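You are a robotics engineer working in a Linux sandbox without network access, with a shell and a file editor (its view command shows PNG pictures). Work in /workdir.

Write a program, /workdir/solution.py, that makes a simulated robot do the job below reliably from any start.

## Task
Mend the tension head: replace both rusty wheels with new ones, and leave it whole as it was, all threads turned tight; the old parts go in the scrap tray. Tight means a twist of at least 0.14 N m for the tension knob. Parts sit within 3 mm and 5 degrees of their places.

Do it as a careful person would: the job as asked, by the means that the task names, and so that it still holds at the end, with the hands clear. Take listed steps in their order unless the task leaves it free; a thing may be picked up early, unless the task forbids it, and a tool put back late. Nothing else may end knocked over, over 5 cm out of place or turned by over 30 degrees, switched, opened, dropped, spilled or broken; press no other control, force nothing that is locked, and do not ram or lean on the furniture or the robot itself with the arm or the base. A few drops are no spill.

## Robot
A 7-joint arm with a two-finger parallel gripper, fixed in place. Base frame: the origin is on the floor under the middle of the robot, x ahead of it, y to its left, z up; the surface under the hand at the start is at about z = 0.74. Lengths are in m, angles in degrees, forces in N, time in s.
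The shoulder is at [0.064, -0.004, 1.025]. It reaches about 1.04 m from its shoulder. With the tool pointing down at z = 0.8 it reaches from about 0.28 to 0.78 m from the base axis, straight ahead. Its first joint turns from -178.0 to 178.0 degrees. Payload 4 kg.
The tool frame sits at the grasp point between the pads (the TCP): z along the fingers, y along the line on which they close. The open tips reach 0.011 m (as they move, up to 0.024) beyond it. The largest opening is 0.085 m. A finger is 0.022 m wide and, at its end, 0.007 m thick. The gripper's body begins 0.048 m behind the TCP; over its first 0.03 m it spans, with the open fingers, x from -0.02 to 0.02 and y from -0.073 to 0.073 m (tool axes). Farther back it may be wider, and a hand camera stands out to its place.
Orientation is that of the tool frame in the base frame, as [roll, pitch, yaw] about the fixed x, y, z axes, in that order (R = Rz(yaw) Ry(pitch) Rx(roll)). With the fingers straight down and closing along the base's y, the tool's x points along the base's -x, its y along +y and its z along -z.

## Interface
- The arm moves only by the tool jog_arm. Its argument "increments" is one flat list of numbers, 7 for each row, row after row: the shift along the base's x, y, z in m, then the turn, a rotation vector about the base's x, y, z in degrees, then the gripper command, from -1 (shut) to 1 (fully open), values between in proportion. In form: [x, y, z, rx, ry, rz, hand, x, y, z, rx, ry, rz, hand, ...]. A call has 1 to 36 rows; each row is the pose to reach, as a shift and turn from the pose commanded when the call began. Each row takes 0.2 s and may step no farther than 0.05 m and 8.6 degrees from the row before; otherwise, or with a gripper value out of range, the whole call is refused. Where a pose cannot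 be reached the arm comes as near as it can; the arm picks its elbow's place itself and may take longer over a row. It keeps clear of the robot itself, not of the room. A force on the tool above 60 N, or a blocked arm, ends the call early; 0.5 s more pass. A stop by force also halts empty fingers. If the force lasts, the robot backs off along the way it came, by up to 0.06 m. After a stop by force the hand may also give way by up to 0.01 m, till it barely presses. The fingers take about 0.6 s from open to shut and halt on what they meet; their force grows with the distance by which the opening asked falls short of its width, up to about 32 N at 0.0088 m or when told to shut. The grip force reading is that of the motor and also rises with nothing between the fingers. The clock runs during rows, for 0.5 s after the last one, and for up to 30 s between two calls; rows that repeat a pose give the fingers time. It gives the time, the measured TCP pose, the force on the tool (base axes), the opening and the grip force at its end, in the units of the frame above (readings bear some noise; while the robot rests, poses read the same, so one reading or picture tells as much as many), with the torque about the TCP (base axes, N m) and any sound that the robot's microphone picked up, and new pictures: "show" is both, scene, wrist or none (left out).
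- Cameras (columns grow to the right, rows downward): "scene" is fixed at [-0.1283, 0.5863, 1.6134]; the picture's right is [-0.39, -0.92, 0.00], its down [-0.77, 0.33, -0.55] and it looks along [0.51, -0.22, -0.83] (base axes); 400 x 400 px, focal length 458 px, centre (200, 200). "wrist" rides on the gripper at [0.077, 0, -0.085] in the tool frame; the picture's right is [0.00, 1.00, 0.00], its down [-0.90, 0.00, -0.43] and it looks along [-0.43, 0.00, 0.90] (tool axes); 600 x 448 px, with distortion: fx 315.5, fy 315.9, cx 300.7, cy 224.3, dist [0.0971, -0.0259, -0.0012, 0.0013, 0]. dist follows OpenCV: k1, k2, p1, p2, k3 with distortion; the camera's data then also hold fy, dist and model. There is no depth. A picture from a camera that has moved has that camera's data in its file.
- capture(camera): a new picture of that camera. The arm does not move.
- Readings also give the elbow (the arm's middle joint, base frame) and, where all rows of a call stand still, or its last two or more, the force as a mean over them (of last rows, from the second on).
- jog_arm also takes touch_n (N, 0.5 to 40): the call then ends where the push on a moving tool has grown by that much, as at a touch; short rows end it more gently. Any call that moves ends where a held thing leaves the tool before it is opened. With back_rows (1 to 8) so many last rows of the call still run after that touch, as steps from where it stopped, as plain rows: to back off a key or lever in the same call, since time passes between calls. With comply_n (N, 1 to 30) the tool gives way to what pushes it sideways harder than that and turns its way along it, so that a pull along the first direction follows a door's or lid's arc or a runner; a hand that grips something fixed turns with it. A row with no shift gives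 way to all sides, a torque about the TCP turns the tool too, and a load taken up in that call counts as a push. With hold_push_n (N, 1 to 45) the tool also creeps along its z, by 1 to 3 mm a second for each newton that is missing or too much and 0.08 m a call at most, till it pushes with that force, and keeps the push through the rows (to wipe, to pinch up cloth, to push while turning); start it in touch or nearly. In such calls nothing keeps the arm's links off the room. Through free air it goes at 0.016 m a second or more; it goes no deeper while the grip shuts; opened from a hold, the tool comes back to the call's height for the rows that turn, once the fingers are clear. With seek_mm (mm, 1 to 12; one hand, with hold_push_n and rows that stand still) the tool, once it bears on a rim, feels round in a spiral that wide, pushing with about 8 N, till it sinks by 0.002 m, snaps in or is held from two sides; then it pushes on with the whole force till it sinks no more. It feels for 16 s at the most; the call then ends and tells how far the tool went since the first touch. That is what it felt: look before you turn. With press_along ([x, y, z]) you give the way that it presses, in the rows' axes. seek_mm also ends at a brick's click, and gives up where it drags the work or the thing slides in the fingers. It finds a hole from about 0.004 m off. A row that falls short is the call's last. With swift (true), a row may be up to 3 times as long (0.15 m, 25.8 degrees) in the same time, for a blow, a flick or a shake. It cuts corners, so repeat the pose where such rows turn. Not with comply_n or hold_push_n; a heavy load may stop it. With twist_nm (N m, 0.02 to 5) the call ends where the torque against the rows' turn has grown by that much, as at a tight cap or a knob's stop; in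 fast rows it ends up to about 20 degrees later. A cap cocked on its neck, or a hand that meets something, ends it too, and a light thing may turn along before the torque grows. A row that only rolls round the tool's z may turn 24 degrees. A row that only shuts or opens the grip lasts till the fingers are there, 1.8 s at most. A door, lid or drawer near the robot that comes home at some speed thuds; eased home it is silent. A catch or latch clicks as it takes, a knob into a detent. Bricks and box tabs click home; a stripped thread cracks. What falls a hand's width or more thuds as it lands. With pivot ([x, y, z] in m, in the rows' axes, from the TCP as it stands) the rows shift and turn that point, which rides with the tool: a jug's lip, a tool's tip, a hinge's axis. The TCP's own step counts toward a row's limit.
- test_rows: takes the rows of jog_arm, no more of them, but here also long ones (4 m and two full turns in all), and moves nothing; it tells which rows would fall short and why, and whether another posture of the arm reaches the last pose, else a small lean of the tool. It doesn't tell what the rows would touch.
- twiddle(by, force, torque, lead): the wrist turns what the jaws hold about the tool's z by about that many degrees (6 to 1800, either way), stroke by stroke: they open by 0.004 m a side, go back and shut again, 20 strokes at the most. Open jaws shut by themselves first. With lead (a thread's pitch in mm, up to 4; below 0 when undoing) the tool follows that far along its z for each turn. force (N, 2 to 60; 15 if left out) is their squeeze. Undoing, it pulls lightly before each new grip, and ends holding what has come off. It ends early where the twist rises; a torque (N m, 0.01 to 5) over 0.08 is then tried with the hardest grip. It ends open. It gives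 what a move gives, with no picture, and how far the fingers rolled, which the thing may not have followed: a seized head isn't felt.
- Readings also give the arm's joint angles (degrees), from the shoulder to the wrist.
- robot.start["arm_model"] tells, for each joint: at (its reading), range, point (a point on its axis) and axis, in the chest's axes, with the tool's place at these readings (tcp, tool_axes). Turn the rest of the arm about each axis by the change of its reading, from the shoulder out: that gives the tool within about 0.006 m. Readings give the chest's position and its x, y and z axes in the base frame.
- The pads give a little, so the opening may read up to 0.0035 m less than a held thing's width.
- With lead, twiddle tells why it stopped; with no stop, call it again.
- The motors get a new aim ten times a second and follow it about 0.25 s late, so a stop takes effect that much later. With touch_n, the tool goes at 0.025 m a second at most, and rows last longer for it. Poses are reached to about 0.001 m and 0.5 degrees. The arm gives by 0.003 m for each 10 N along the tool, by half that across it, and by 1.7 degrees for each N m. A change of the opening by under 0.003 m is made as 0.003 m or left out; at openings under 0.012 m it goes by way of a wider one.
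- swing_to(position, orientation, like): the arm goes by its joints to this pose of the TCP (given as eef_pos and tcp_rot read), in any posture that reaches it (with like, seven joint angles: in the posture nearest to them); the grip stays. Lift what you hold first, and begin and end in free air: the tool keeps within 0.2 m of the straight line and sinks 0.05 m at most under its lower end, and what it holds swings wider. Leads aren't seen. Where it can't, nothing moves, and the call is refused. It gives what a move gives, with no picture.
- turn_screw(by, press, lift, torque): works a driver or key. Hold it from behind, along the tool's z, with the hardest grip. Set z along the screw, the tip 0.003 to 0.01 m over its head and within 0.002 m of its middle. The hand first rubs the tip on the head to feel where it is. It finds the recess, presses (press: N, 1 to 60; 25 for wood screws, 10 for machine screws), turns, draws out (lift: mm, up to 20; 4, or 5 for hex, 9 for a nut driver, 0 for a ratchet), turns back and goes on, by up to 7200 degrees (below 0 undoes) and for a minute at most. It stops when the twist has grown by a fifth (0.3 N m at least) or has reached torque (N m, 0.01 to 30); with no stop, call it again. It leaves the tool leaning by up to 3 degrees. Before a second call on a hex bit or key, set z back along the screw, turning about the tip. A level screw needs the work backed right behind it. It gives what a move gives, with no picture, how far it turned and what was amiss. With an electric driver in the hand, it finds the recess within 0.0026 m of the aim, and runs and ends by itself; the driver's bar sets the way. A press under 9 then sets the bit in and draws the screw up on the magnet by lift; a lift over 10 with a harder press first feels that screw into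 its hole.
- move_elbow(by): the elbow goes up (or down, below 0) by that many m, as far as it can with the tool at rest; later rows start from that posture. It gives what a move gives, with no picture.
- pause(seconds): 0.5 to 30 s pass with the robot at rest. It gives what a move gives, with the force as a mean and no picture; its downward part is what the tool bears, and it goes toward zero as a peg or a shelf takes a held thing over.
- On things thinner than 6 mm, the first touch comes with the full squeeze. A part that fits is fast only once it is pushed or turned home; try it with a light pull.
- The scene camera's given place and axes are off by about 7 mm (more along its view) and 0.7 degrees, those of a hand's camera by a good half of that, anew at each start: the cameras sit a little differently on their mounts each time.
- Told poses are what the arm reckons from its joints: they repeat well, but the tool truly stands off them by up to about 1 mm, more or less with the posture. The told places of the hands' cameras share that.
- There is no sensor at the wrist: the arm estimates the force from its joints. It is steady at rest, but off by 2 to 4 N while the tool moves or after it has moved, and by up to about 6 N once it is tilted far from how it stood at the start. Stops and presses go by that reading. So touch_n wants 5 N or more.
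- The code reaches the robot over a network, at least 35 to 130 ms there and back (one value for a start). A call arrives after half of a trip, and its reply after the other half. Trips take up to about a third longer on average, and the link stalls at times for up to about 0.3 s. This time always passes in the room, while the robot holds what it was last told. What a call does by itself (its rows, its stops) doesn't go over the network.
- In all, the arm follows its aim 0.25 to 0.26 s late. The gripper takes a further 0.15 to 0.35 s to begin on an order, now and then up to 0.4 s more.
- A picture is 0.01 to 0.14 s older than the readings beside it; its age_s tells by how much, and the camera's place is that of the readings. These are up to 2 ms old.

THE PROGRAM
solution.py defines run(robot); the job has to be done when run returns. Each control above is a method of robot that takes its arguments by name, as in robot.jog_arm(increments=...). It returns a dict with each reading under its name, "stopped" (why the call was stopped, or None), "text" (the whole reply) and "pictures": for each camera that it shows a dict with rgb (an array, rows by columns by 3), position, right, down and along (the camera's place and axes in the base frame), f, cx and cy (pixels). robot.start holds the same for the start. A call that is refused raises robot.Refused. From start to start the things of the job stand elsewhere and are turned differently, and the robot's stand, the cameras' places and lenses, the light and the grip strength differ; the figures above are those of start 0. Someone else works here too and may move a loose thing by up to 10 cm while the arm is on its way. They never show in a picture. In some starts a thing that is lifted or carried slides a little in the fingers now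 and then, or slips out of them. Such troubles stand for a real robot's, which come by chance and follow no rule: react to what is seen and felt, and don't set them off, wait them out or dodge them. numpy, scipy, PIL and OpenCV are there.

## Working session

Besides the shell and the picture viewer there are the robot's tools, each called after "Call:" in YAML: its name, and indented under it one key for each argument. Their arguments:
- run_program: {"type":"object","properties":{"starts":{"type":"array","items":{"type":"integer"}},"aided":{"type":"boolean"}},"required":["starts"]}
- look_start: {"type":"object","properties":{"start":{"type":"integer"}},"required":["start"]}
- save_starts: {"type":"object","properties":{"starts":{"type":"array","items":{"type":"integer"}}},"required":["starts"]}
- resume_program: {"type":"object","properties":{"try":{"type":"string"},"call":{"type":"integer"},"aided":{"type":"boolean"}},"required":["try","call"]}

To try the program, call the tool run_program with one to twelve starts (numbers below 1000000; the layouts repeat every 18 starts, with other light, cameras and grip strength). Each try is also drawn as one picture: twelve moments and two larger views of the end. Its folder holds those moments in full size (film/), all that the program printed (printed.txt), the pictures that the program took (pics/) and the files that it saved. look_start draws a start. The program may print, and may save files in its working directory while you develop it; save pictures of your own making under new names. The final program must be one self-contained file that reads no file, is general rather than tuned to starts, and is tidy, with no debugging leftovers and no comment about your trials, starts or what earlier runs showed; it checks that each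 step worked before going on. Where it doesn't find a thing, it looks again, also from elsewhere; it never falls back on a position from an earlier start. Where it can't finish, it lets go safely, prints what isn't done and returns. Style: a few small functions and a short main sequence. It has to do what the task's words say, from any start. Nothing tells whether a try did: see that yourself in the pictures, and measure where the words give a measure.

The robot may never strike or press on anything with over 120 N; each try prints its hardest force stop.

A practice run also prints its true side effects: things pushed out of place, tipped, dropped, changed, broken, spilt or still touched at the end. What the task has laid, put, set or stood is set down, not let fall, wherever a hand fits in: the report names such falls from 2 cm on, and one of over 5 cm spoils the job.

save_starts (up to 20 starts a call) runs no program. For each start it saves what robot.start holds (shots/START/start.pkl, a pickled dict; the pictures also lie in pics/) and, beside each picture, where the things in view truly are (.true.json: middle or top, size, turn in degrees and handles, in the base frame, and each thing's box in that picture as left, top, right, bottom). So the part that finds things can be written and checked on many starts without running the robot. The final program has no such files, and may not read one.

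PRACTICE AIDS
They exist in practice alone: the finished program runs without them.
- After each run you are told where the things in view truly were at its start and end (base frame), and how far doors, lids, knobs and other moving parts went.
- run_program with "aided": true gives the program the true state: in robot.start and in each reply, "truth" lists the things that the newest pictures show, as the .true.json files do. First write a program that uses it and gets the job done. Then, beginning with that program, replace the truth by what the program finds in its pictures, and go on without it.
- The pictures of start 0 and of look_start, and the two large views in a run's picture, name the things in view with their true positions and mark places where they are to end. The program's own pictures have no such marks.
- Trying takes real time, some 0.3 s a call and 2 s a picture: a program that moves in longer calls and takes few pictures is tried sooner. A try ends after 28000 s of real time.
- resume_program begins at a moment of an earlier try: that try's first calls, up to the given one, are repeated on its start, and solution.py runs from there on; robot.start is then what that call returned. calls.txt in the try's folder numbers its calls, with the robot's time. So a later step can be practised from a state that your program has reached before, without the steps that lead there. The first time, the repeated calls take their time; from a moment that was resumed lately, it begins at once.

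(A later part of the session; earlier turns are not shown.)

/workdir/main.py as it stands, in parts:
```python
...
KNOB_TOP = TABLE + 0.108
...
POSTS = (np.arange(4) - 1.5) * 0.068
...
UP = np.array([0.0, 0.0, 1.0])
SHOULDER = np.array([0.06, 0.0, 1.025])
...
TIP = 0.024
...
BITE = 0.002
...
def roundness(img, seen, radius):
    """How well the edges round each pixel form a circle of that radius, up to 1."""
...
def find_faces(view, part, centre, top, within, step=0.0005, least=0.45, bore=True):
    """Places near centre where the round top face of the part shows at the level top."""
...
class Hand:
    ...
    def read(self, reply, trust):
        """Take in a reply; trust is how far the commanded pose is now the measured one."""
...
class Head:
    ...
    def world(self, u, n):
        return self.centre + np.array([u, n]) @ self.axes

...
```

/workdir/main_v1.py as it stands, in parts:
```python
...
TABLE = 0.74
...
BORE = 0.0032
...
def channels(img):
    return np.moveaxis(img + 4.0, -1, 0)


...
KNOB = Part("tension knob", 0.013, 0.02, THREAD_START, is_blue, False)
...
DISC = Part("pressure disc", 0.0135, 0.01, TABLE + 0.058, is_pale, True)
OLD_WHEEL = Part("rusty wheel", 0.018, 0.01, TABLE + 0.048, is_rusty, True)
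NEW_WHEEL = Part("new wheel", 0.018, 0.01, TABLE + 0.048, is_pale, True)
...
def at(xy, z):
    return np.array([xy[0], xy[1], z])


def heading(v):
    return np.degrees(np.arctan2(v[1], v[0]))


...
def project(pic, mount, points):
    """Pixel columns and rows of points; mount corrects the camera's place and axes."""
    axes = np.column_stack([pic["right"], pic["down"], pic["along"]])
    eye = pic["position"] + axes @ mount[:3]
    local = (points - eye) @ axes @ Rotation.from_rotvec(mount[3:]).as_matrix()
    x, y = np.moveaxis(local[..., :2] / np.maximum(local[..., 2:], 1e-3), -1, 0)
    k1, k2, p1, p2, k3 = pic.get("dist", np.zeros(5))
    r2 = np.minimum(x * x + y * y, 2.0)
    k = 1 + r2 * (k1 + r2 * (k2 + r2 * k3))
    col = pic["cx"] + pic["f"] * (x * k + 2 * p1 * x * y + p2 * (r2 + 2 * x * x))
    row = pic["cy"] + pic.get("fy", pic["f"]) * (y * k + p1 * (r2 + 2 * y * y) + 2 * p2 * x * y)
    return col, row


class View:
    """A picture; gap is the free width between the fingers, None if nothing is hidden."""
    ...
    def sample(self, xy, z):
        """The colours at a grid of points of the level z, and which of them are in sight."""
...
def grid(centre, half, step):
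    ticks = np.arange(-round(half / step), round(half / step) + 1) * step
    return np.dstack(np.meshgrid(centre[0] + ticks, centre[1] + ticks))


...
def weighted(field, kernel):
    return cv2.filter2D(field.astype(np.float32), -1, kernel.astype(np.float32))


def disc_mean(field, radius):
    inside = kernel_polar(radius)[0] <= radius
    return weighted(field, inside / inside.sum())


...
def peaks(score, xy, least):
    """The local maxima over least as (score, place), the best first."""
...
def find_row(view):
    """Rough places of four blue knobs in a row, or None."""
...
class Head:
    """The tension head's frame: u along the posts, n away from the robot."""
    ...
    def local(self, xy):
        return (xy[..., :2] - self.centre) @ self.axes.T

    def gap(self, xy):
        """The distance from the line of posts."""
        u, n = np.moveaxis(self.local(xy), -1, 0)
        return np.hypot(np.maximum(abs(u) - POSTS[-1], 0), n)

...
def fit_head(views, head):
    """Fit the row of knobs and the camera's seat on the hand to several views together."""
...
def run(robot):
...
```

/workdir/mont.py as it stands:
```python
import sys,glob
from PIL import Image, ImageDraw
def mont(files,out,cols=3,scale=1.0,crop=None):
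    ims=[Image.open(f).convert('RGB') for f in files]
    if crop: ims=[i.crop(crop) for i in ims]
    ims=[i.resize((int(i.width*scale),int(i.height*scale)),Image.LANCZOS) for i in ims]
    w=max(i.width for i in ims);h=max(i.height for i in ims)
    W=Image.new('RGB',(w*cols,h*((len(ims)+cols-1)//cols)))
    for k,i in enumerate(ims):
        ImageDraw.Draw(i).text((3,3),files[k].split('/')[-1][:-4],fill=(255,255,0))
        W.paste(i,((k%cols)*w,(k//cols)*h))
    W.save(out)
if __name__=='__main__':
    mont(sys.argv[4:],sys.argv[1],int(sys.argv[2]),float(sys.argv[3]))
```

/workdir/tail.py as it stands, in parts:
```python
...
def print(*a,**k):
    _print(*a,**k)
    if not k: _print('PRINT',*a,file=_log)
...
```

View /workdir/m.png

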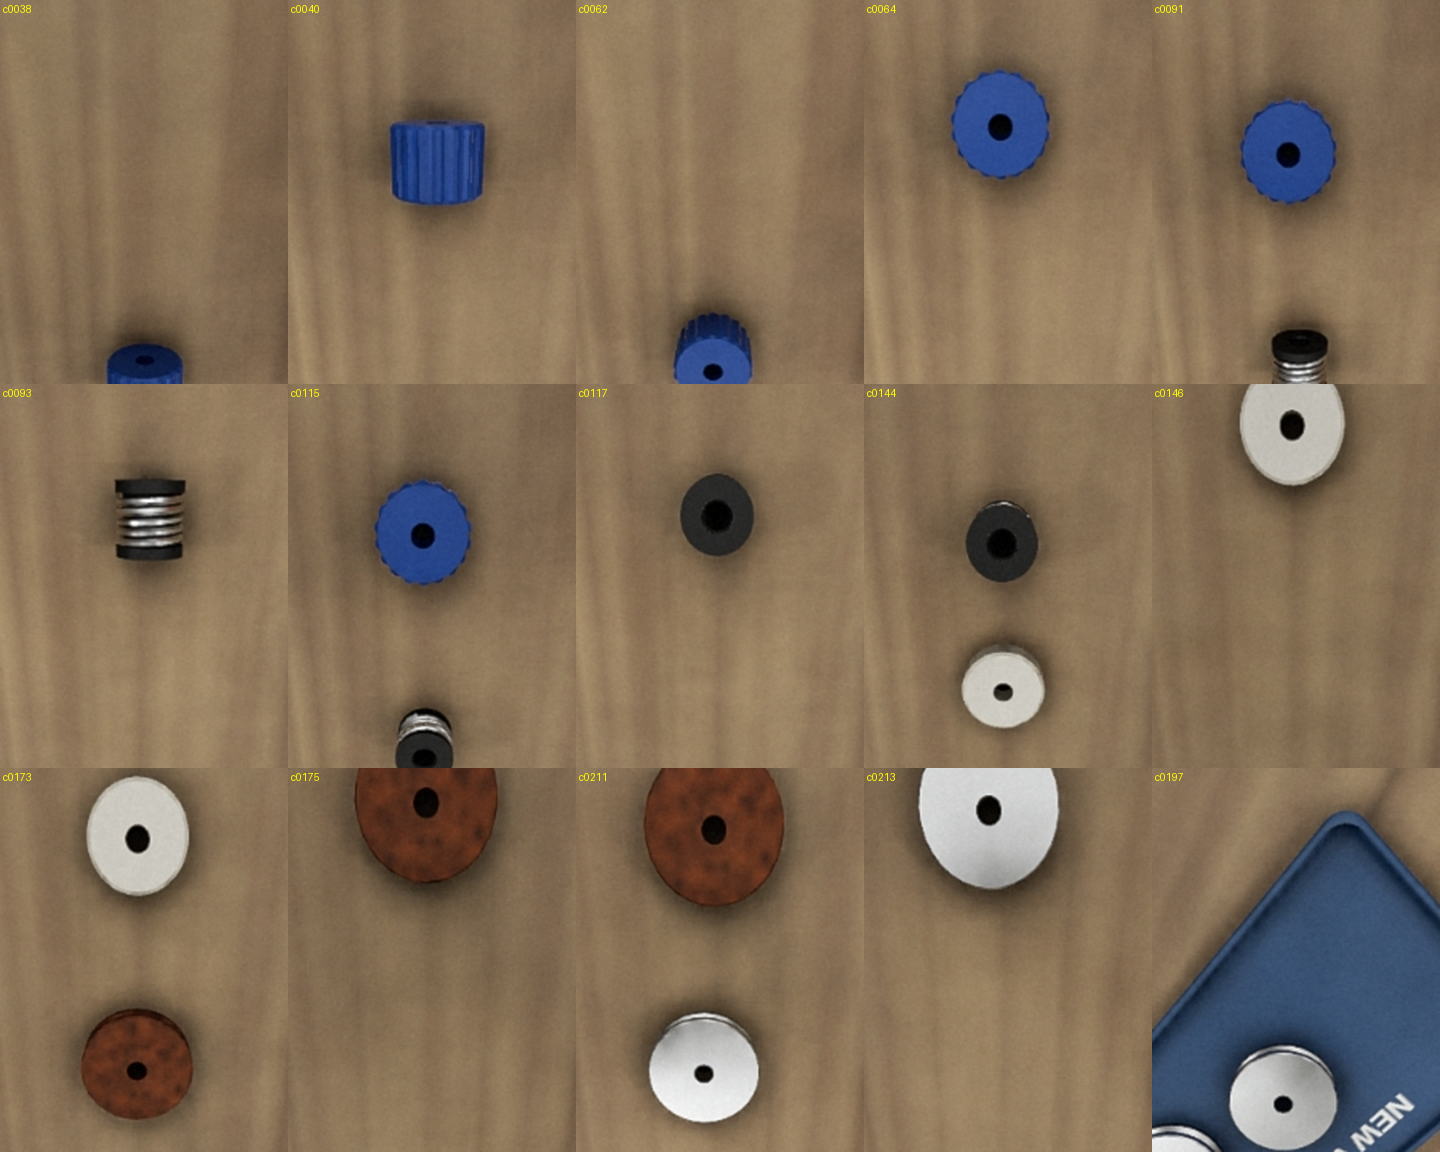

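```bash
cd /workdir && cat > vis_new.py <<'E'
from main_v1 import *
import main_v1 as M

def is_black(img):
    r, g, b = channels(img)
    return (r < 1.4 * b) & (b < 1.4 * r) & (g < 80)

BARREL = BARREL._replace(colour=is_black); M.BARREL=BARREL
Pose = namedtuple("Pose", "xy level axis score")

def edges(img):
    light = cv2.GaussianBlur(np.log(img + 20), (0, 0), 0.8)
    slope = cv2.Sobel(light, -1, 1, 0, scale=1 / 8) + 1j * cv2.Sobel(light, -1, 0, 1, scale=1 / 8)
    return (slope ** 2).sum(2) / ((abs(slope) ** 2).sum(2) + 0.05 ** 2)

def agreement(field, pattern):
    return (weighted(field.real, pattern.real) + weighted(field.imag, pattern.imag)) / abs(pattern).sum()

def sketch(part, axis, sight, step):
    half = round(1.4 * np.hypot(part.radius, part.height / 2) / step) + 4
    canvas = np.zeros((2 * half + 1, 2 * half + 1, 3), np.uint8)
    angle = np.linspace(0, 2 * np.pi, 32, endpoint=False)
    circle = np.column_stack([np.cos(angle), np.sin(angle)]) @ null_space([axis]).T
    end = np.copysign(part.height / 2, axis @ sight) * axis
    face = part.radius * circle + end
    shapes = [(np.vstack([face, face - 2 * end]), 60), (face, 250), (BORE * circle + end, 0)]
    for points, shade in shapes[:2 + part.bored]:
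        flat = sight[:2] + (points[:, :2] - sight[:2]) * sight[2] / (sight[2] - points[:, 2:])
        corners = cv2.convexHull(np.int32((flat / step + half) * 16))
        cv2.fillConvexPoly(canvas, corners, (shade,) * 3, cv2.LINE_8, 4)
    return canvas.astype(np.float32)

from scipy.linalg import null_space

def middle_height(part, tilt):
    return part.radius * np.sin(tilt) + part.height / 2 * np.cos(tilt)

def fit_pose(view, part, near, level, step):
    poses = []
    for tilt, count, span in ((0, 1, 1), (30, 12, 2), (60, 24, 2), (90, 24, 1)):
        tilt = np.radians(tilt)
        z = level + middle_height(part, tilt)
        xy = grid(near, 1.4 * np.hypot(part.radius, part.height / 2) + 0.014, step)
        img, seen = view.sample(xy, z)
        field, close = edges(img) * seen, np.linalg.norm(xy - near, axis=2) < 0.012
        for turn in np.arange(count) * span * np.pi / count:
            axis = np.array([np.sin(tilt) * np.cos(turn), np.sin(tilt) * np.sin(turn), np.cos(tilt)])
            drawn = sketch(part, axis, view.pic["position"] - at(near, z), step)
            score = agreement(field, edges(drawn)) * close
            i = np.unravel_index(score.argmax(), score.shape)
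            inside = drawn[..., 0] > 0
            col = weighted(part.colour(img) & seen, inside / inside.sum())[i]
            poses.append((score[i], xy[i], axis, col))
    return poses

def candidates(view, part, near, level, within, step):
    xy = grid(near, within + 0.03, step)
    img, seen = view.sample(xy, level + part.height * 0.8)
    mask = part.colour(img) & seen
    blob = disc_mean(mask, 0.009 / step) - disc_mean(mask, 0.03 / step)
    return [(s,p) for s, p in peaks(ndimage.gaussian_filter(blob, 0.003 / step), xy, 0.15) if np.linalg.norm(p - near[:2]) < within]
E
cat > load.py <<'E'
import pickle, numpy as np, cv2, os
import main_v1 as M
def load(run):
    d=f'runs/{run}/'
    P=pickle.load(open(d+'pics.pkl','rb'))
    out=[]
    for n,cam,last,truth in P:
        pic=dict(cam); pic['rgb']=cv2.imread(d+f'c{n:04d}.png')[...,::-1].copy()
        out.append((n,pic,last,truth or []))
    if os.path.exists(d+'cal.npy'): c=np.load(d+'cal.npy')
    else:
        views=[M.View(o[1],np.zeros(6),o[2]['opening']) for o in out[:5]]
        head=M.Head(M.find_row(views[0])); head,mount=M.fit_head(views,head)
        c=np.r_[mount,np.ravel(head.posts)]; np.save(d+'cal.npy',c)
    return out,c[:6],M.Head(c[6:].reshape(4,2))
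E
cat > t1.py <<'E'
from vis_new import *
from load import load
import time
def show(run,ns,part):
    out,mount,head=load(run)
    for n,pic,last,truth in out:
        if n not in ns: continue
        view=View(pic,mount,last['opening'])
        high=last['eef_pos'][2]>0.95
        step=0.001 if high else 0.0005
        t0=time.time()
        for s,c in candidates(view,part,np.array(last['eef_pos']),TABLE,0.4 if high else 0.12,0.002):
            if head.gap(c)<0.02 or head.local(c)[1]>0.05 or head.local(c)[1]<-0.22: continue
            P=fit_pose(view,part,c,TABLE,step)
            def best(t): return max((p for p in P if abs(np.degrees(np.arccos(p[2][2]))-t)<1),key=lambda p:p[0])
            b=max(P,key=lambda p:p[0])
            if b[0]<0.35: continue
            print(run[-2:],n,part.name[:8],'H' if high else 'L','blob %.2f'%s,np.round(b[1],3),'col %.2f'%b[3],'hd %d'%heading(b[2]),' '.join('%d:%.2f'%(t,best(t)[0]) for t in (0,30,60,90)))
        #print('   time',round(time.time()-t0,2))
if __name__=='__main__':
    show('012_start0',[38,40,42,44,46,62,64,66,68,70],KNOB)
    show('012_start0',[91,93,95,97,99,115,117,119,121,123],BARREL)
    show('012_start0',[144,146,148,150,152,217,219],DISC)
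    show('012_start0',[211,215,217,219],NEW_WHEEL)
    show('011_start7',[99,103,107],OLD_WHEEL)
    show('011_start9',[171,188,191,272,284,293],KNOB)
E
time python3 t1.py
```

```text
t0 38 tension  L blob 0.71 [0.157 0.471] col 0.93 hd 135 0:0.58 30:0.49 60:0.54 90:0.75
t0 40 tension  L blob 0.75 [0.157 0.47 ] col 0.92 hd 135 0:0.53 30:0.47 60:0.43 90:0.68
t0 40 tension  L blob 0.75 [0.157 0.47 ] col 0.91 hd 135 0:0.53 30:0.47 60:0.43 90:0.66
t0 42 tension  L blob 0.73 [0.157 0.47 ] col 0.83 hd 135 0:0.44 30:0.50 60:0.42 90:0.56
t0 44 tension  L blob 0.76 [0.158 0.469] col 0.87 hd 135 0:0.56 30:0.52 60:0.47 90:0.67
t0 46 tension  H blob 0.74 [0.158 0.47 ] col 0.86 hd 135 0:0.60 30:0.58 60:0.51 90:0.68
t0 62 tension  L blob 0.73 [0.148 0.475] col 0.91 hd 0 0:0.73 30:0.56 60:0.54 90:0.49
t0 64 tension  L blob 0.73 [0.149 0.474] col 0.94 hd 0 0:0.70 30:0.52 60:0.37 90:0.33
t0 66 tension  L blob 0.73 [0.148 0.475] col 0.90 hd 0 0:0.69 30:0.55 60:0.54 90:0.51
t0 68 tension  L blob 0.77 [0.149 0.473] col 0.84 hd 0 0:0.68 30:0.52 60:0.46 90:0.39
t0 70 tension  H blob 0.77 [0.149 0.474] col 0.77 hd 0 0:0.80 30:0.73 60:0.50 90:0.51
t0 91 spring b L blob 0.40 [0.203 0.425] col 0.41 hd 135 0:0.40 30:0.46 60:0.52 90:0.61
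t0 93 spring b L blob 0.26 [0.202 0.426] col 0.34 hd -45 0:0.32 30:0.36 60:0.42 90:0.41
t0 95 spring b L blob 0.24 [0.203 0.426] col 0.35 hd 135 0:0.35 30:0.43 60:0.51 90:0.55
t0 97 spring b L blob 0.54 [0.17  0.319] col 0.84 hd 135 0:0.19 30:0.20 60:0.36 90:0.36
t0 97 spring b L blob 0.26 [0.204 0.425] col 0.36 hd 135 0:0.37 30:0.42 60:0.49 90:0.56
t0 115 spring b L blob 0.71 [0.199 0.425] col 0.71 hd 0 0:0.73 30:0.69 60:0.49 90:0.55
t0 117 spring b L blob 0.70 [0.2   0.424] col 1.00 hd 0 0:0.75 30:0.52 60:0.33 90:0.41
t0 119 spring b L blob 0.68 [0.2   0.421] col 0.90 hd 90 0:0.71 30:0.71 60:0.43 90:0.48
t0 121 spring b L blob 0.69 [0.2   0.424] col 0.82 hd 0 0:0.76 30:0.62 60:0.47 90:0.49
t0 121 spring b L blob 0.54 [0.172 0.319] col 0.87 hd -135 0:0.20 30:0.22 60:0.36 90:0.35
t0 123 spring b H blob 0.69 [0.2   0.424] col 0.72 hd 0 0:0.74 30:0.65 60:0.47 90:0.49
t0 144 pressure L blob 0.65 [0.233 0.39 ] col 0.96 hd 0 0:0.77 30:0.68 60:0.53 90:0.32
t0 146 pressure L blob 0.67 [0.234 0.39 ] col 1.00 hd 0 0:0.86 30:0.64 60:0.45 90:0.24
t0 148 pressure L blob 0.66 [0.234 0.391] col 0.93 hd 0 0:0.79 30:0.67 60:0.54 90:0.34
t0 148 pressure L blob 0.21 [0.2   0.423] col 0.13 hd 150 0:0.43 30:0.45 60:0.39 90:0.26
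t0 150 pressure L blob 0.67 [0.234 0.389] col 0.94 hd 0 0:0.78 30:0.71 60:0.48 90:0.33
t0 150 pressure L blob 0.31 [0.197 0.422] col 0.23 hd 90 0:0.36 30:0.43 60:0.37 90:0.25
t0 150 pressure L blob 0.27 [0.209 0.292] col 0.39 hd -135 0:0.12 30:0.14 60:0.36 90:0.18
t0 152 pressure H blob 0.72 [0.234 0.389] col 0.95 hd 0 0:0.75 30:0.70 60:0.54 90:0.34
t0 152 pressure H blob 0.47 [0.484 0.281] col 1.00 hd -45 0:0.26 30:0.30 60:0.36 90:0.31
t0 152 pressure H blob 0.47 [0.529 0.326] col 1.00 hd -45 0:0.21 30:0.27 60:0.38 90:0.28
t0 152 pressure H blob 0.24 [0.2   0.424] col 0.17 hd -150 0:0.51 30:0.57 60:0.47 90:0.35
t0 219 pressure H blob 0.71 [0.234 0.389] col 0.85 hd 0 0:0.72 30:0.68 60:0.59 90:0.43
t0 219 pressure H blob 0.52 [0.341 0.285] col 0.80 hd 150 0:0.29 30:0.36 60:0.35 90:0.28
t0 219 pressure H blob 0.52 [0.33  0.291] col 1.00 hd -30 0:0.29 30:0.35 60:0.35 90:0.30
t0 219 pressure H blob 0.39 [0.649 0.205] col 0.42 hd 22 0:0.11 30:0.17 60:0.36 90:0.37
t0 219 pressure H blob 0.38 [0.63  0.232] col 0.41 hd 44 0:0.19 30:0.22 60:0.41 90:0.41
t0 219 pressure H blob 0.34 [0.2   0.422] col 0.19 hd 59 0:0.46 30:0.47 60:0.43 90:0.32
t0 211 new whee L blob 0.53 [0.331 0.288] col 1.00 hd 0 0:0.69 30:0.65 60:0.47 90:0.27
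t0 215 new whee L blob 0.53 [0.331 0.288] col 1.00 hd 0 0:0.61 30:0.55 60:0.45 90:0.24
t0 215 new whee L blob 0.50 [0.331 0.289] col 1.00 hd 0 0:0.61 30:0.52 60:0.41 90:0.23
t0 217 new whee L blob 0.52 [0.331 0.288] col 1.00 hd 0 0:0.74 30:0.70 60:0.48 90:0.27
t0 217 new whee L blob 0.50 [0.331 0.288] col 1.00 hd 0 0:0.74 30:0.68 60:0.50 90:0.29
t0 219 new whee H blob 0.71 [0.24 0.39] col 0.57 hd -150 0:0.43 30:0.52 60:0.40 90:0.31
t0 219 new whee H blob 0.61 [0.633 0.145] col 0.77 hd 0 0:0.57 30:0.48 60:0.38 90:0.38
t0 219 new whee H blob 0.52 [0.331 0.288] col 0.98 hd 0 0:0.76 30:0.74 60:0.53 90:0.34
t0 219 new whee H blob 0.52 [0.331 0.288] col 0.99 hd 0 0:0.75 30:0.74 60:0.54 90:0.34
t0 219 new whee H blob 0.38 [0.633 0.227] col 0.36 hd 22 0:0.11 30:0.17 60:0.38 90:0.44
t7 103 rusty wh H blob 0.46 [0.211 0.58 ] col 0.53 hd 45 0:0.05 30:0.17 60:0.35 90:0.36
t7 103 rusty wh H blob 0.39 [0.231 0.646] col 0.34 hd 135 0:0.03 30:0.18 60:0.35 90:0.31
t7 103 rusty wh H blob 0.39 [0.231 0.559] col 0.46 hd 45 0:0.04 30:0.15 60:0.36 90:0.36
t7 103 rusty wh H blob 0.35 [0.244 0.66 ] col 0.34 hd 135 0:0.05 30:0.15 60:0.36 90:0.31
t7 103 rusty wh H blob 0.33 [0.258 0.674] col 0.35 hd 127 0:0.19 30:0.19 60:0.38 90:0.38
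t7 103 rusty wh H blob 0.32 [0.256 0.535] col 0.41 hd 45 0:0.03 30:0.14 60:0.35 90:0.37
t7 103 rusty wh H blob 0.31 [0.279 0.526] col 0.34 hd -135 0:0.17 30:0.17 60:0.41 90:0.41
t7 103 rusty wh H blob 0.17 [0.339 0.555] col 0.29 hd 135 0:0.03 30:0.14 60:0.21 90:0.39
t7 103 rusty wh H blob 0.16 [0.304 0.517] col 0.15 hd 135 0:0.05 30:0.13 60:0.20 90:0.36
t7 107 rusty wh H blob 0.37 [0.218 0.573] col 0.47 hd 45 0:0.04 30:0.16 60:0.32 90:0.36
t7 107 rusty wh H blob 0.36 [0.218 0.572] col 0.46 hd 45 0:0.05 30:0.14 60:0.35 90:0.36
t7 107 rusty wh H blob 0.34 [0.224 0.656] col 0.43 hd 135 0:0.03 30:0.19 60:0.32 90:0.37
t7 107 rusty wh H blob 0.31 [0.256 0.675] col 0.34 hd 127 0:0.04 30:0.15 60:0.38 90:0.38
t7 107 rusty wh H blob 0.31 [0.251 0.538] col 0.39 hd 45 0:0.02 30:0.13 60:0.34 90:0.36
t7 107 rusty wh H blob 0.30 [0.275 0.527] col 0.34 hd 52 0:0.10 30:0.14 60:0.38 90:0.39
t7 107 rusty wh H blob 0.28 [0.351 0.579] col 0.34 hd 142 0:0.12 30:0.15 60:0.27 90:0.35
t7 107 rusty wh H blob 0.27 [0.318 0.535] col 0.41 hd 135 0:0.00 30:0.16 60:0.26 90:0.36
t9 171 tension  L blob 0.76 [0.213 0.51 ] col 0.84 hd 0 0:0.73 30:0.57 60:0.48 90:0.40
t9 188 tension  H blob 0.76 [0.126 0.558] col 0.71 hd 0 0:0.77 30:0.70 60:0.59 90:0.56
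t9 188 tension  H blob 0.57 [0.464 0.401] col 0.58 hd 0 0:0.46 30:0.43 60:0.40 90:0.41
t9 188 tension  H blob 0.57 [0.477 0.382] col 0.96 hd 119 0:0.42 30:0.55 60:0.47 90:0.39
t9 191 tension  L blob 0.76 [0.125 0.556] col 0.84 hd 0 0:0.71 30:0.59 60:0.43 90:0.40
t9 284 tension  L blob 0.74 [0.129 0.585] col 0.87 hd 59 0:0.47 30:0.47 60:0.47 90:0.65
t9 293 tension  L blob 0.74 [0.13  0.586] col 0.82 hd 45 0:0.48 30:0.51 60:0.45 90:0.68
real	0m49.589s
user	0m49.082s
sys	0m0.414s
```

```bash
cd /workdir && cat > t2.py <<'E'
from vis_new import *
from load import load
import glob,re
def stats(px):
    px=px.reshape(-1,3)+4; r,g,b=px.T
    hue=(g-b)/np.maximum(r-b,1); q=lambda v:'%.2f/%.2f/%.2f'%tuple(np.percentile(v,[5,50,95]))
    return 'med %s hue %s r/g %s'%(np.median(px,0).astype(int),q(hue),q(r/g))
for run in sorted(glob.glob('runs/01[01]_*')):
    run=run[5:]
    out,mount,head=load(run)
    tr=open(f'runs/{run}/trace.txt').read()
    m=re.findall(r'#(\d+) capture.*\n< find_scrap \[(.*)\]',tr)
    n,c=int(m[-1][0]),np.array(eval(m[-1][1]))
    _,pic,last,truth=[o for o in out if o[0]==n][0]
    v=View(pic,mount,last['opening'])
    w=find_faces(v,OLD_WHEEL._replace(colour=lambda i:np.ones(i.shape[:2],bool)),c,0.754,0.06,0.001)
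    s=run[4:]+' '
    tray=head.world(-0.28,0)
    img,_=v.sample(grid(tray,0.052,0.001),0.755); xy=grid(tray,0.052,0.001)
    keep=np.ones(xy.shape[:2],bool) if not w else np.linalg.norm(xy-w[0],axis=2)>0.028
    keep&=(img[...,0]>1.5*img[...,1])
    s+='RED '+stats(img[keep])
    if w:
        xy=grid(w[0],0.016,0.001); img,_=v.sample(xy,0.754); d=np.linalg.norm(xy-w[0],axis=2)
        s+=' RUST '+stats(img[(d>0.006)&(d<0.016)])
    img,_=v.sample(grid(head.world(-0.3,-0.12),0.03,0.001),0.74)
    s+=' WOOD '+stats(img)
    print(s)
E
python3 t2.py
```

```text
start0 RED med [160  63  55] hue 0.05/0.07/0.09 r/g 2.38/2.54/3.90 RUST med [109  61  40] hue 0.27/0.30/0.32 r/g 1.74/1.80/1.88 WOOD med [160 136 105] hue 0.49/0.56/0.60 r/g 1.16/1.18/1.22
start1 RED med [163  73  66] hue 0.04/0.07/0.31 r/g 1.69/2.23/2.83 WOOD med [168 151 121] hue 0.58/0.63/0.69 r/g 1.09/1.11/1.14
start4 RED med [179  75  67] hue 0.05/0.07/0.09 r/g 2.25/2.37/3.73 RUST med [134  76  51] hue 0.28/0.30/0.33 r/g 1.69/1.75/1.82 WOOD med [180 158 123] hue 0.53/0.60/0.64 r/g 1.12/1.15/1.20
start6 RED med [184  80  69] hue 0.08/0.09/0.11 r/g 2.22/2.30/3.36 RUST med [140  80  53] hue 0.30/0.32/0.33 r/g 1.71/1.74/1.79 WOOD med [185 161 124] hue 0.56/0.61/0.64 r/g 1.13/1.14/1.19
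start10 RED med [171  75  66] hue 0.07/0.09/0.10 r/g 2.20/2.29/4.09 RUST med [127  73  48] hue 0.30/0.31/0.32 r/g 1.70/1.75/1.81 WOOD med [177 156 122] hue 0.55/0.61/0.65 r/g 1.12/1.14/1.18
start11 RED med [171  69  61] hue 0.06/0.07/0.09 r/g 2.33/2.47/3.20 RUST med [118  66  44] hue 0.29/0.30/0.32 r/g 1.73/1.78/1.83 WOOD med [164 140 107] hue 0.50/0.57/0.60 r/g 1.16/1.18/1.22
start13 RED med [172  74  67] hue 0.04/0.06/0.29 r/g 1.75/2.31/3.02 WOOD med [174 154 124] hue 0.53/0.60/0.65 r/g 1.10/1.13/1.18
start14 RED med [155  67  62] hue 0.01/0.04/0.27 r/g 1.73/2.36/2.95 WOOD med [157 136 113] hue 0.47/0.52/0.56 r/g 1.14/1.16/1.19
start16 RED med [203  92  82] hue 0.06/0.08/0.11 r/g 2.09/2.21/3.57 RUST med [159  92  63] hue 0.28/0.30/0.32 r/g 1.68/1.73/1.79 WOOD med [197 173 139] hue 0.53/0.59/0.63 r/g 1.12/1.14/1.18
start17 RED med [152  63  57] hue 0.04/0.05/0.29 r/g 1.76/2.42/3.10 WOOD med [160 139 112] hue 0.49/0.56/0.59 r/g 1.13/1.15/1.20
start2 RED med [147  64  58] hue 0.05/0.07/0.31 r/g 1.71/2.30/2.96 WOOD med [151 134 107] hue 0.56/0.62/0.66 r/g 1.11/1.12/1.17
start3 RED med [170  72  64] hue 0.05/0.07/0.10 r/g 2.24/2.37/4.17 RUST med [127  74  50] hue 0.28/0.31/0.34 r/g 1.66/1.72/1.79 WOOD med [169 148 116] hue 0.54/0.60/0.65 r/g 1.12/1.14/1.18
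start5 RED med [190  88  85] hue -0.00/0.02/0.28 r/g 1.61/2.16/2.60 WOOD med [186 173 149] hue 0.57/0.64/0.69 r/g 1.06/1.08/1.11
start7 RED med [185  79  69] hue 0.07/0.09/0.10 r/g 2.23/2.34/2.93 WOOD med [175 153 118] hue 0.56/0.61/0.65 r/g 1.13/1.15/1.18Traceback (most recent call last):
  File "/workdir/t2.py", line 10, in <module>
    out,mount,head=load(run)
                   ~~~~^^^^^
  File "/workdir/load.py", line 13, in load
    head=M.Head(M.find_row(views[0])); head,mount=M.fit_head(views,head)
  File "/workdir/main_v1.py", line 364, in __init__
    self.centre = row.mean(0)
                  ^^^^^^^^
AttributeError: 'NoneType' object has no attribute 'mean'
```

```bash
cd /workdir && sed -n 374,404p main.py; python3 mont.py m.png 3 0.8 runs/011_start8/c0002.png runs/011_start7/c0103.png runs/011_start3/c0002.png
```

```text
    def local(self, xy):
        return (xy[..., :2] - self.centre) @ self.axes.T

    def gap(self, xy):
        """The distance from the line of posts."""
        u, n = np.moveaxis(self.local(xy), -1, 0)
        return np.hypot(np.maximum(abs(u) - POSTS[-1], 0), n)

    def covers(self, xy, margin=0.0):
        return np.all(abs(self.local(xy)) < PLATE_HALF + margin, axis=-1)


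def sight_head(hand):
    """Find the head roughly, swinging the hand round the base if it is not in view."""
    pictures, home, yaw = hand.robot.start["pictures"], hand.tip, hand.yaw
    views = [View(pictures["scene"]), View(pictures["wrist"], gap=hand.opening)]
    for swing in (30, -30, 60, -60, 90, -90, 0):
        for view in views:
            row = find_row(view)
            if row is not None:
                return Head(row)
        turn = Rotation.from_euler("z", swing, degrees=True)
        hand.go(at(SHOULDER + turn.apply(home - SHOULDER), SURVEY + 0.06), yaw + swing - 45)
        views = [View(hand.robot.capture(camera="scene")["pictures"]["scene"]), hand.look()]
    raise Trouble("the tension head was not found")


def fit_head(views, head):
    """Fit the row of knobs and the camera's seat on the hand to several views together."""
    sightings = [(view.pic, u, np.array(project(view.pic, view.mount, at(place, KNOB_TOP))))
```

View /workdir/m.png

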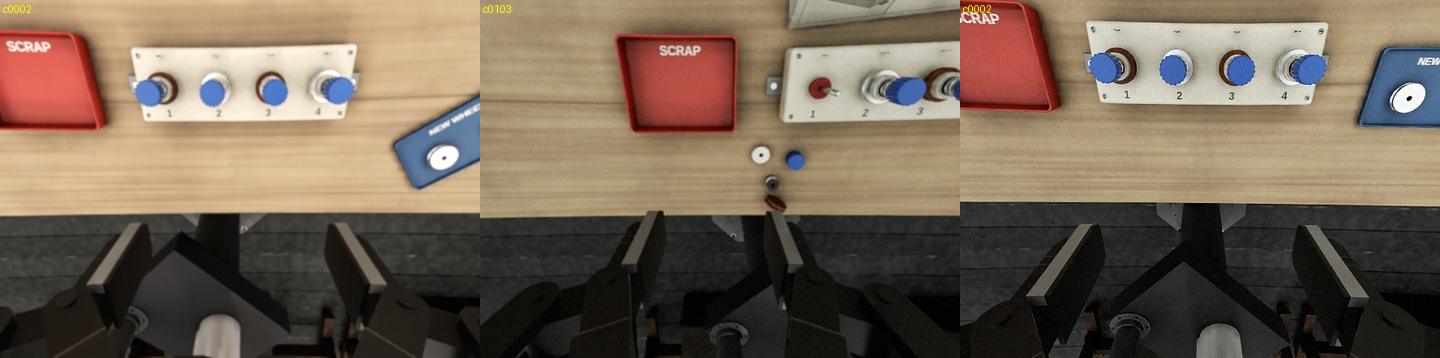

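```bash
cd /workdir && cat > t3.py <<'E'
from vis_new import *
import pickle,glob
for run in sorted(glob.glob('runs/01[01]_*')):
    n,cam,last,truth=pickle.load(open(run+'/pics.pkl','rb'))[0]
    pic=dict(cam); pic['rgb']=cv2.imread(run+f'/c{n:04d}.png')[...,::-1].copy()
    view=View(pic,np.zeros(6),last['opening'])
    step=0.002
    xy = grid(SHOULDER, 0.9, step)
    img, seen = view.sample(xy, KNOB_TOP - 0.006)
    r, g, b = channels(img)
    blue = np.clip((b - np.maximum(g, r)) / (b + g + 22) / 0.12 - 1, 0, 1) * seen
    score = disc_mean(blue, 0.012 / step) - disc_mean(blue, 0.034 / step)
    pk=peaks(score, xy, 0.35)
    print(run[5:],find_row(view) is not None,len(pk),[round(float(s),2) for s,p in pk[:5]],[img[tuple(((p-xy[0,0])/step).round().astype(int)[::-1])].astype(int).tolist() for s,p in pk[:2]])
E
python3 t3.py
```

```text
010_start0 True 4 [0.85, 0.85, 0.83, 0.83] [[52, 87, 163], [57, 88, 158]]
010_start1 True 4 [0.85, 0.85, 0.81, 0.76] [[58, 102, 184], [65, 104, 183]]
010_start4 True 4 [0.84, 0.83, 0.81, 0.77] [[57, 101, 187], [65, 107, 187]]
010_start6 True 4 [0.75, 0.67, 0.65, 0.52] [[67, 110, 184], [72, 110, 180]]
011_start10 True 4 [0.84, 0.74, 0.74, 0.63] [[56, 97, 170], [67, 105, 175]]
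011_start11 True 4 [0.85, 0.84, 0.84, 0.83] [[65, 104, 189], [72, 108, 190]]
011_start13 True 4 [0.85, 0.84, 0.82, 0.76] [[65, 107, 192], [67, 104, 187]]
011_start14 True 4 [0.84, 0.84, 0.83, 0.81] [[56, 90, 159], [50, 86, 160]]
011_start16 True 4 [0.79, 0.64, 0.63, 0.51] [[81, 124, 209], [87, 129, 209]]
011_start17 True 4 [0.85, 0.84, 0.83, 0.82] [[59, 94, 172], [50, 88, 168]]
011_start2 True 4 [0.84, 0.84, 0.83, 0.76] [[53, 89, 164], [63, 97, 169]]
011_start3 True 4 [0.84, 0.84, 0.79, 0.74] [[62, 101, 182], [65, 102, 175]]
011_start5 True 4 [0.85, 0.85, 0.82, 0.82] [[63, 115, 214], [70, 114, 206]]
011_start7 True 4 [0.85, 0.82, 0.79, 0.7] [[47, 84, 155], [58, 90, 155]]
011_start8 False 4 [0.73, 0.61, 0.6, 0.53] [[74, 120, 200], [86, 125, 201]]
011_start9 True 4 [0.84, 0.72, 0.69, 0.54] [[60, 99, 172], [70, 105, 174]]
```

Call:
save_starts:
  starts: [100,101,102,103,104,105,106,107,108,109,110,111,112,113,114,115,116,117,118,119]

```text
shots/100: start.pkl, pics/000_scene.true.json, pics/000_wrist.true.json
shots/101: start.pkl, pics/000_scene.true.json, pics/000_wrist.true.json
shots/102: start.pkl, pics/000_scene.true.json, pics/000_wrist.true.json
shots/103: start.pkl, pics/000_scene.true.json, pics/000_wrist.true.json
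shots/104: start.pkl, pics/000_scene.true.json, pics/000_wrist.true.json
shots/105: start.pkl, pics/000_scene.true.json, pics/000_wrist.true.json
shots/106: start.pkl, pics/000_scene.true.json, pics/000_wrist.true.json
shots/107: start.pkl, pics/000_scene.true.json, pics/000_wrist.true.json
shots/108: start.pkl, pics/000_scene.true.json, pics/000_wrist.true.json
shots/109: start.pkl, pics/000_scene.true.json, pics/000_wrist.true.json
shots/110: start.pkl, pics/000_scene.true.json, pics/000_wrist.true.json
shots/111: start.pkl, pics/000_scene.true.json, pics/000_wrist.true.json
shots/112: start.pkl, pics/000_scene.true.json, pics/000_wrist.true.json
shots/113: start.pkl, pics/000_scene.true.json, pics/000_wrist.true.json
shots/114: start.pkl, pics/000_scene.true.json, pics/000_wrist.true.json
shots/115: start.pkl, pics/000_scene.true.json, pics/000_wrist.true.json
shots/116: start.pkl, pics/000_scene.true.json, pics/000_wrist.true.json
shots/117: start.pkl, pics/000_scene.true.json, pics/000_wrist.true.json
shots/118: start.pkl, pics/000_scene.true.json, pics/000_wrist.true.json
shots/119: start.pkl, pics/000_scene.true.json, pics/000_wrist.true.json
```

Call:
save_starts:
  starts: [120,121,122,123,124,125,126,127,128,129,130,131,132,133,134,135,136,137,138,139]

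```text
shots/120: start.pkl, pics/000_scene.true.json, pics/000_wrist.true.json
shots/121: start.pkl, pics/000_scene.true.json, pics/000_wrist.true.json
shots/122: start.pkl, pics/000_scene.true.json, pics/000_wrist.true.json
shots/123: start.pkl, pics/000_scene.true.json, pics/000_wrist.true.json
shots/124: start.pkl, pics/000_scene.true.json, pics/000_wrist.true.json
shots/125: start.pkl, pics/000_scene.true.json, pics/000_wrist.true.json
shots/126: start.pkl, pics/000_scene.true.json, pics/000_wrist.true.json
shots/127: start.pkl, pics/000_scene.true.json, pics/000_wrist.true.json
shots/128: start.pkl, pics/000_scene.true.json, pics/000_wrist.true.json
shots/129: start.pkl, pics/000_scene.true.json, pics/000_wrist.true.json
shots/130: start.pkl, pics/000_scene.true.json, pics/000_wrist.true.json
shots/131: start.pkl, pics/000_scene.true.json, pics/000_wrist.true.json
shots/132: start.pkl, pics/000_scene.true.json, pics/000_wrist.true.json
shots/133: start.pkl, pics/000_scene.true.json, pics/000_wrist.true.json
shots/134: start.pkl, pics/000_scene.true.json, pics/000_wrist.true.json
shots/135: start.pkl, pics/000_scene.true.json, pics/000_wrist.true.json
shots/136: start.pkl, pics/000_scene.true.json, pics/000_wrist.true.json
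shots/137: start.pkl, pics/000_scene.true.json, pics/000_wrist.true.json
shots/138: start.pkl, pics/000_scene.true.json, pics/000_wrist.true.json
shots/139: start.pkl, pics/000_scene.true.json, pics/000_wrist.true.json
```

Call:
save_starts:
  starts: [140,141,142,143,144,145,146,147,148,149,150,151,152,153,154,155,156,157,158,159]

```text
shots/140: start.pkl, pics/000_scene.true.json, pics/000_wrist.true.json
shots/141: start.pkl, pics/000_scene.true.json, pics/000_wrist.true.json
shots/142: start.pkl, pics/000_scene.true.json, pics/000_wrist.true.json
shots/143: start.pkl, pics/000_scene.true.json, pics/000_wrist.true.json
shots/144: start.pkl, pics/000_scene.true.json, pics/000_wrist.true.json
shots/145: start.pkl, pics/000_scene.true.json, pics/000_wrist.true.json
shots/146: start.pkl, pics/000_scene.true.json, pics/000_wrist.true.json
shots/147: start.pkl, pics/000_scene.true.json, pics/000_wrist.true.json
shots/148: start.pkl, pics/000_scene.true.json, pics/000_wrist.true.json
shots/149: start.pkl, pics/000_scene.true.json, pics/000_wrist.true.json
shots/150: start.pkl, pics/000_scene.true.json, pics/000_wrist.true.json
shots/151: start.pkl, pics/000_scene.true.json, pics/000_wrist.true.json
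shots/152: start.pkl, pics/000_scene.true.json, pics/000_wrist.true.json
shots/153: start.pkl, pics/000_scene.true.json, pics/000_wrist.true.json
shots/154: start.pkl, pics/000_scene.true.json, pics/000_wrist.true.json
shots/155: start.pkl, pics/000_scene.true.json, pics/000_wrist.true.json
shots/156: start.pkl, pics/000_scene.true.json, pics/000_wrist.true.json
shots/157: start.pkl, pics/000_scene.true.json, pics/000_wrist.true.json
shots/158: start.pkl, pics/000_scene.true.json, pics/000_wrist.true.json
shots/159: start.pkl, pics/000_scene.true.json, pics/000_wrist.true.json
```

```bash
cd /workdir && cat > t4.py <<'E'
from vis_new import *
import pickle,glob,json,sys
def find_row2(view,lo=0.13,w=0.05):
    step, pitch = 0.002, POSTS[1] - POSTS[0]
    xy = grid(SHOULDER, 0.9, step)
    img, seen = view.sample(xy, KNOB_TOP - 0.006)
    r, g, b = channels(img)
    blue = np.clip(((b - np.maximum(g, r)) / (b + g + 22) - lo) / w, 0, 1) * seen
    score = disc_mean(blue, 0.012 / step) - disc_mean(blue, 0.034 / step)
    spots = [place for _, place in peaks(score, xy, 0.35)[:30]]
    rows=[]
    for i, a in enumerate(spots):
        for c in spots[:i]:
            span = np.linalg.norm(c - a)
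            gaps = round(span / pitch)
            if not 1 <= gaps <= 3 or abs(span - gaps * pitch) > 0.008:
                continue
            for first in range(4 - gaps):
                row = (a + c) / 2 + np.outer(np.arange(4) - first - gaps / 2, (c - a) / span * pitch)
                rows.append((ndimage.map_coordinates(score, ((row - xy[0, 0]) / step).T[::-1], order=1).mean(),row))
    return sorted(rows,key=lambda r:-r[0])
cent={}
S=sorted(int(p[6:]) for p in glob.glob('shots/*'))
for s in S:
    k=[t['centre'][:2] for c in ('scene','wrist') for t in (lambda j:j if isinstance(j,list) else j.get('things',j))(json.load(open(f'shots/{s}/pics/000_{c}.true.json'))) if t['name']=='tension knob']
    k=np.unique(np.array(k),axis=0)
    if len(k)==4: cent[s%18]=k.mean(0)
res=[];cols=[]
for s in S:
    st=pickle.load(open(f'shots/{s}/start.pkl','rb'))
    for cam in ('scene','wrist'):
        v=View(st['pictures'][cam],gap=None if cam=='scene' else 0.085)
        o=[]
        for lo,w in ((0.12,0.12),(0.13,0.05),(0.11,0.08)):
            rows=find_row2(v,lo,w)
            good=max([f for f,r in rows if np.linalg.norm(r.mean(0)-cent[s%18])<0.035],default=0)
            bad=max([f for f,r in rows if np.linalg.norm(r.mean(0)-cent[s%18])>0.1],default=0)
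            shift=max([f for f,r in rows if .035<np.linalg.norm(r.mean(0)-cent[s%18])<0.1],default=0)
            o+=[good,bad,shift]
        res.append((s,cam,o))
        if o[3]>0.6:
            row=max([x for x in find_row2(v) if np.linalg.norm(x[1].mean(0)-cent[s%18])<0.035],key=lambda x:x[0])[1]
            c=np.median([np.median(v.sample(grid(p,0.004,0.001),KNOB_TOP-0.006)[0].reshape(-1,3),0) for p in row],0)+4
            cols.append((s,cam,c,c[2]/c[1],c[2]/c[0]))
A=np.array([o for s,c,o in res if c=='scene']); print('scene good min',np.round(np.sort(A,0)[:3,::3],2).T,'bad max',A[:,1::3].max(0).round(2),'margin shift',(A[:,::3]-A[:,2::3]).min(0).round(2))
A=np.array([o for s,c,o in res if c=='wrist']); print('wrist bad max',A[:,1::3].max(0).round(2), 'shift wins',[(s,np.round(o[3:6],2)) for s,c,o in res if c=='wrist' and o[5]>max(o[3],0.58)])
for c in sorted(cols,key=lambda c:c[3])[:6]+sorted(cols,key=lambda c:c[2][2])[:3]: print(c)
E
time python3 t4.py
```

```text
scene good min [[0.64 0.64 0.66]
 [0.61 0.65 0.68]
 [0.61 0.65 0.66]] bad max [0.43 0.52 0.51] margin shift [0.03 0.03 0.03]
wrist bad max [0.51 0.58 0.58] shift wins [(153, array([0.62, 0.58, 0.69], dtype=float32))]
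(125, 'scene', array([ 90.99805, 134.48828, 211.17188], dtype=float32), np.float32(1.5701879), np.float32(2.3206198))
(113, 'scene', array([ 78.37842, 122.12109, 193.78906], dtype=float32), np.float32(1.5868598), np.float32(2.4724798))
(100, 'wrist', array([ 68.41406, 106.54297, 174.33545], dtype=float32), np.float32(1.6362923), np.float32(2.54824))
(149, 'scene', array([ 74.86719 , 116.765625, 191.96875 ], dtype=float32), np.float32(1.6440519), np.float32(2.5641239))
(134, 'scene', array([ 69.03125 , 102.765625, 169.62012 ], dtype=float32), np.float32(1.6505531), np.float32(2.4571497))
(143, 'wrist', array([ 70.86328, 110.03076, 182.15381], dtype=float32), np.float32(1.6554807), np.float32(2.5704963))
(7, 'scene', array([21.226562, 45.075195, 98.47461 ], dtype=float32), np.float32(2.184674), np.float32(4.639216))
(114, 'scene', array([ 21.328125,  45.95508 , 104.125   ], dtype=float32), np.float32(2.2657998), np.float32(4.8820515))
(135, 'scene', array([ 26.998535,  55.078125, 111.203125], dtype=float32), np.float32(2.0190072), np.float32(4.118858))
real	1m23.115s
user	1m16.806s
sys	0m8.555s
```

```bash
cd /workdir && cat > t5.py <<'E'
from vis_new import *
import glob,re,collections,pickle
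from load import load
W=collections.defaultdict(list);O=collections.defaultdict(list);Z=collections.defaultdict(list);SC=collections.defaultdict(list)
P={p.name:p for p in (KNOB,BARREL,DISC,OLD_WHEEL,NEW_WHEEL)}
for run in sorted(glob.glob('runs/01[01]_*')):
    L=open(run+'/trace.txt').read().split('\n'); part=None
    try: out,mount,head=load(run[5:])
    except Exception: out=None
    for i,l in enumerate(L):
        m=re.match(r'> close_on ([a-z ]+) \[',l)
        if m: part=m[1]
        if l=='< close_on None': W[part].append(float(re.search(r' w=(\S+)',L[i-1])[1]))
        if l.startswith('< offset_of_load') and 'None' not in l:
            O[part].append(np.linalg.norm(eval(l[17:])))
            if out:
                n=int(re.search(r'#(\d+)',L[i-1])[1]); _,pic,last,_=[o for o in out if o[0]==n][0]
                R=Rotation.from_euler('xyz',last['tcp_rot'],degrees=True); p=P[part]
                face=np.array(last['eef_pos'])+R.apply(UP)*(TIP-p.height+BITE)
                xy=grid(face,0.004+p.radius+0.003,0.0005); img,seen=View(pic,mount).sample(xy,face[2])
                s=roundness(img,seen,p.radius/0.0005)
                if p.bored and p is not BARREL: s=(2*s+roundness(img,seen,BORE/0.0005))/3
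                SC[part].append(s[np.linalg.norm(xy-face[:2],axis=2)<0.004].max())
        if l=='< slide_on True': Z[part].append(eval(re.search(r' p=(\[.*?\])',L[i-1])[1])[2]-TIP-BITE-P[part].seat)
for k in W: print(k,'w',np.percentile(W[k],[0,5,50,100]).round(4),'off',O[k] and np.percentile(O[k],[50,95,100]).round(4),'seat',Z[k] and np.percentile(Z[k],[0,50,100]).round(4),'score',SC[k] and np.percentile(SC[k],[0,50]).round(2))
print('seeks',[ (r[5:],open(r+'/trace.txt').read().count('seek_mm')) for r in sorted(glob.glob('runs/01[01]_*'))])
E
python3 t5.py
```

```text
tension knob w [0.0255 0.0255 0.0256 0.0269] off [0.0013 0.0022 0.0026] seat [-0.0012  0.0005  0.0015] score [0.38 0.45]
spring barrel w [0.0187 0.0187 0.0189 0.02  ] off [0.001  0.0015 0.0029] seat [-0.0019 -0.0001  0.0008] score [0.45 0.51]
pressure disc w [0.0237 0.024  0.0264 0.0279] off [0.0007 0.0016 0.0018] seat [-0.0006 -0.      0.0008] score [0.52 0.58]
rusty wheel w [0.0359 0.0359 0.036  0.0373] off [] seat [] score []
new wheel w [0.0359 0.0367 0.0375 0.0381] off [0.0012 0.0026 0.0026] seat [-0.0018  0.      0.0013] score [0.68 0.78]
seeks [('010_start0', 1), ('010_start1', 2), ('010_start4', 0), ('010_start6', 1), ('011_start10', 1), ('011_start11', 4), ('011_start13', 0), ('011_start14', 0), ('011_start16', 1), ('011_start17', 0), ('011_start2', 0), ('011_start3', 5), ('011_start5', 1), ('011_start7', 0), ('011_start8', 0), ('011_start9', 11)]
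```

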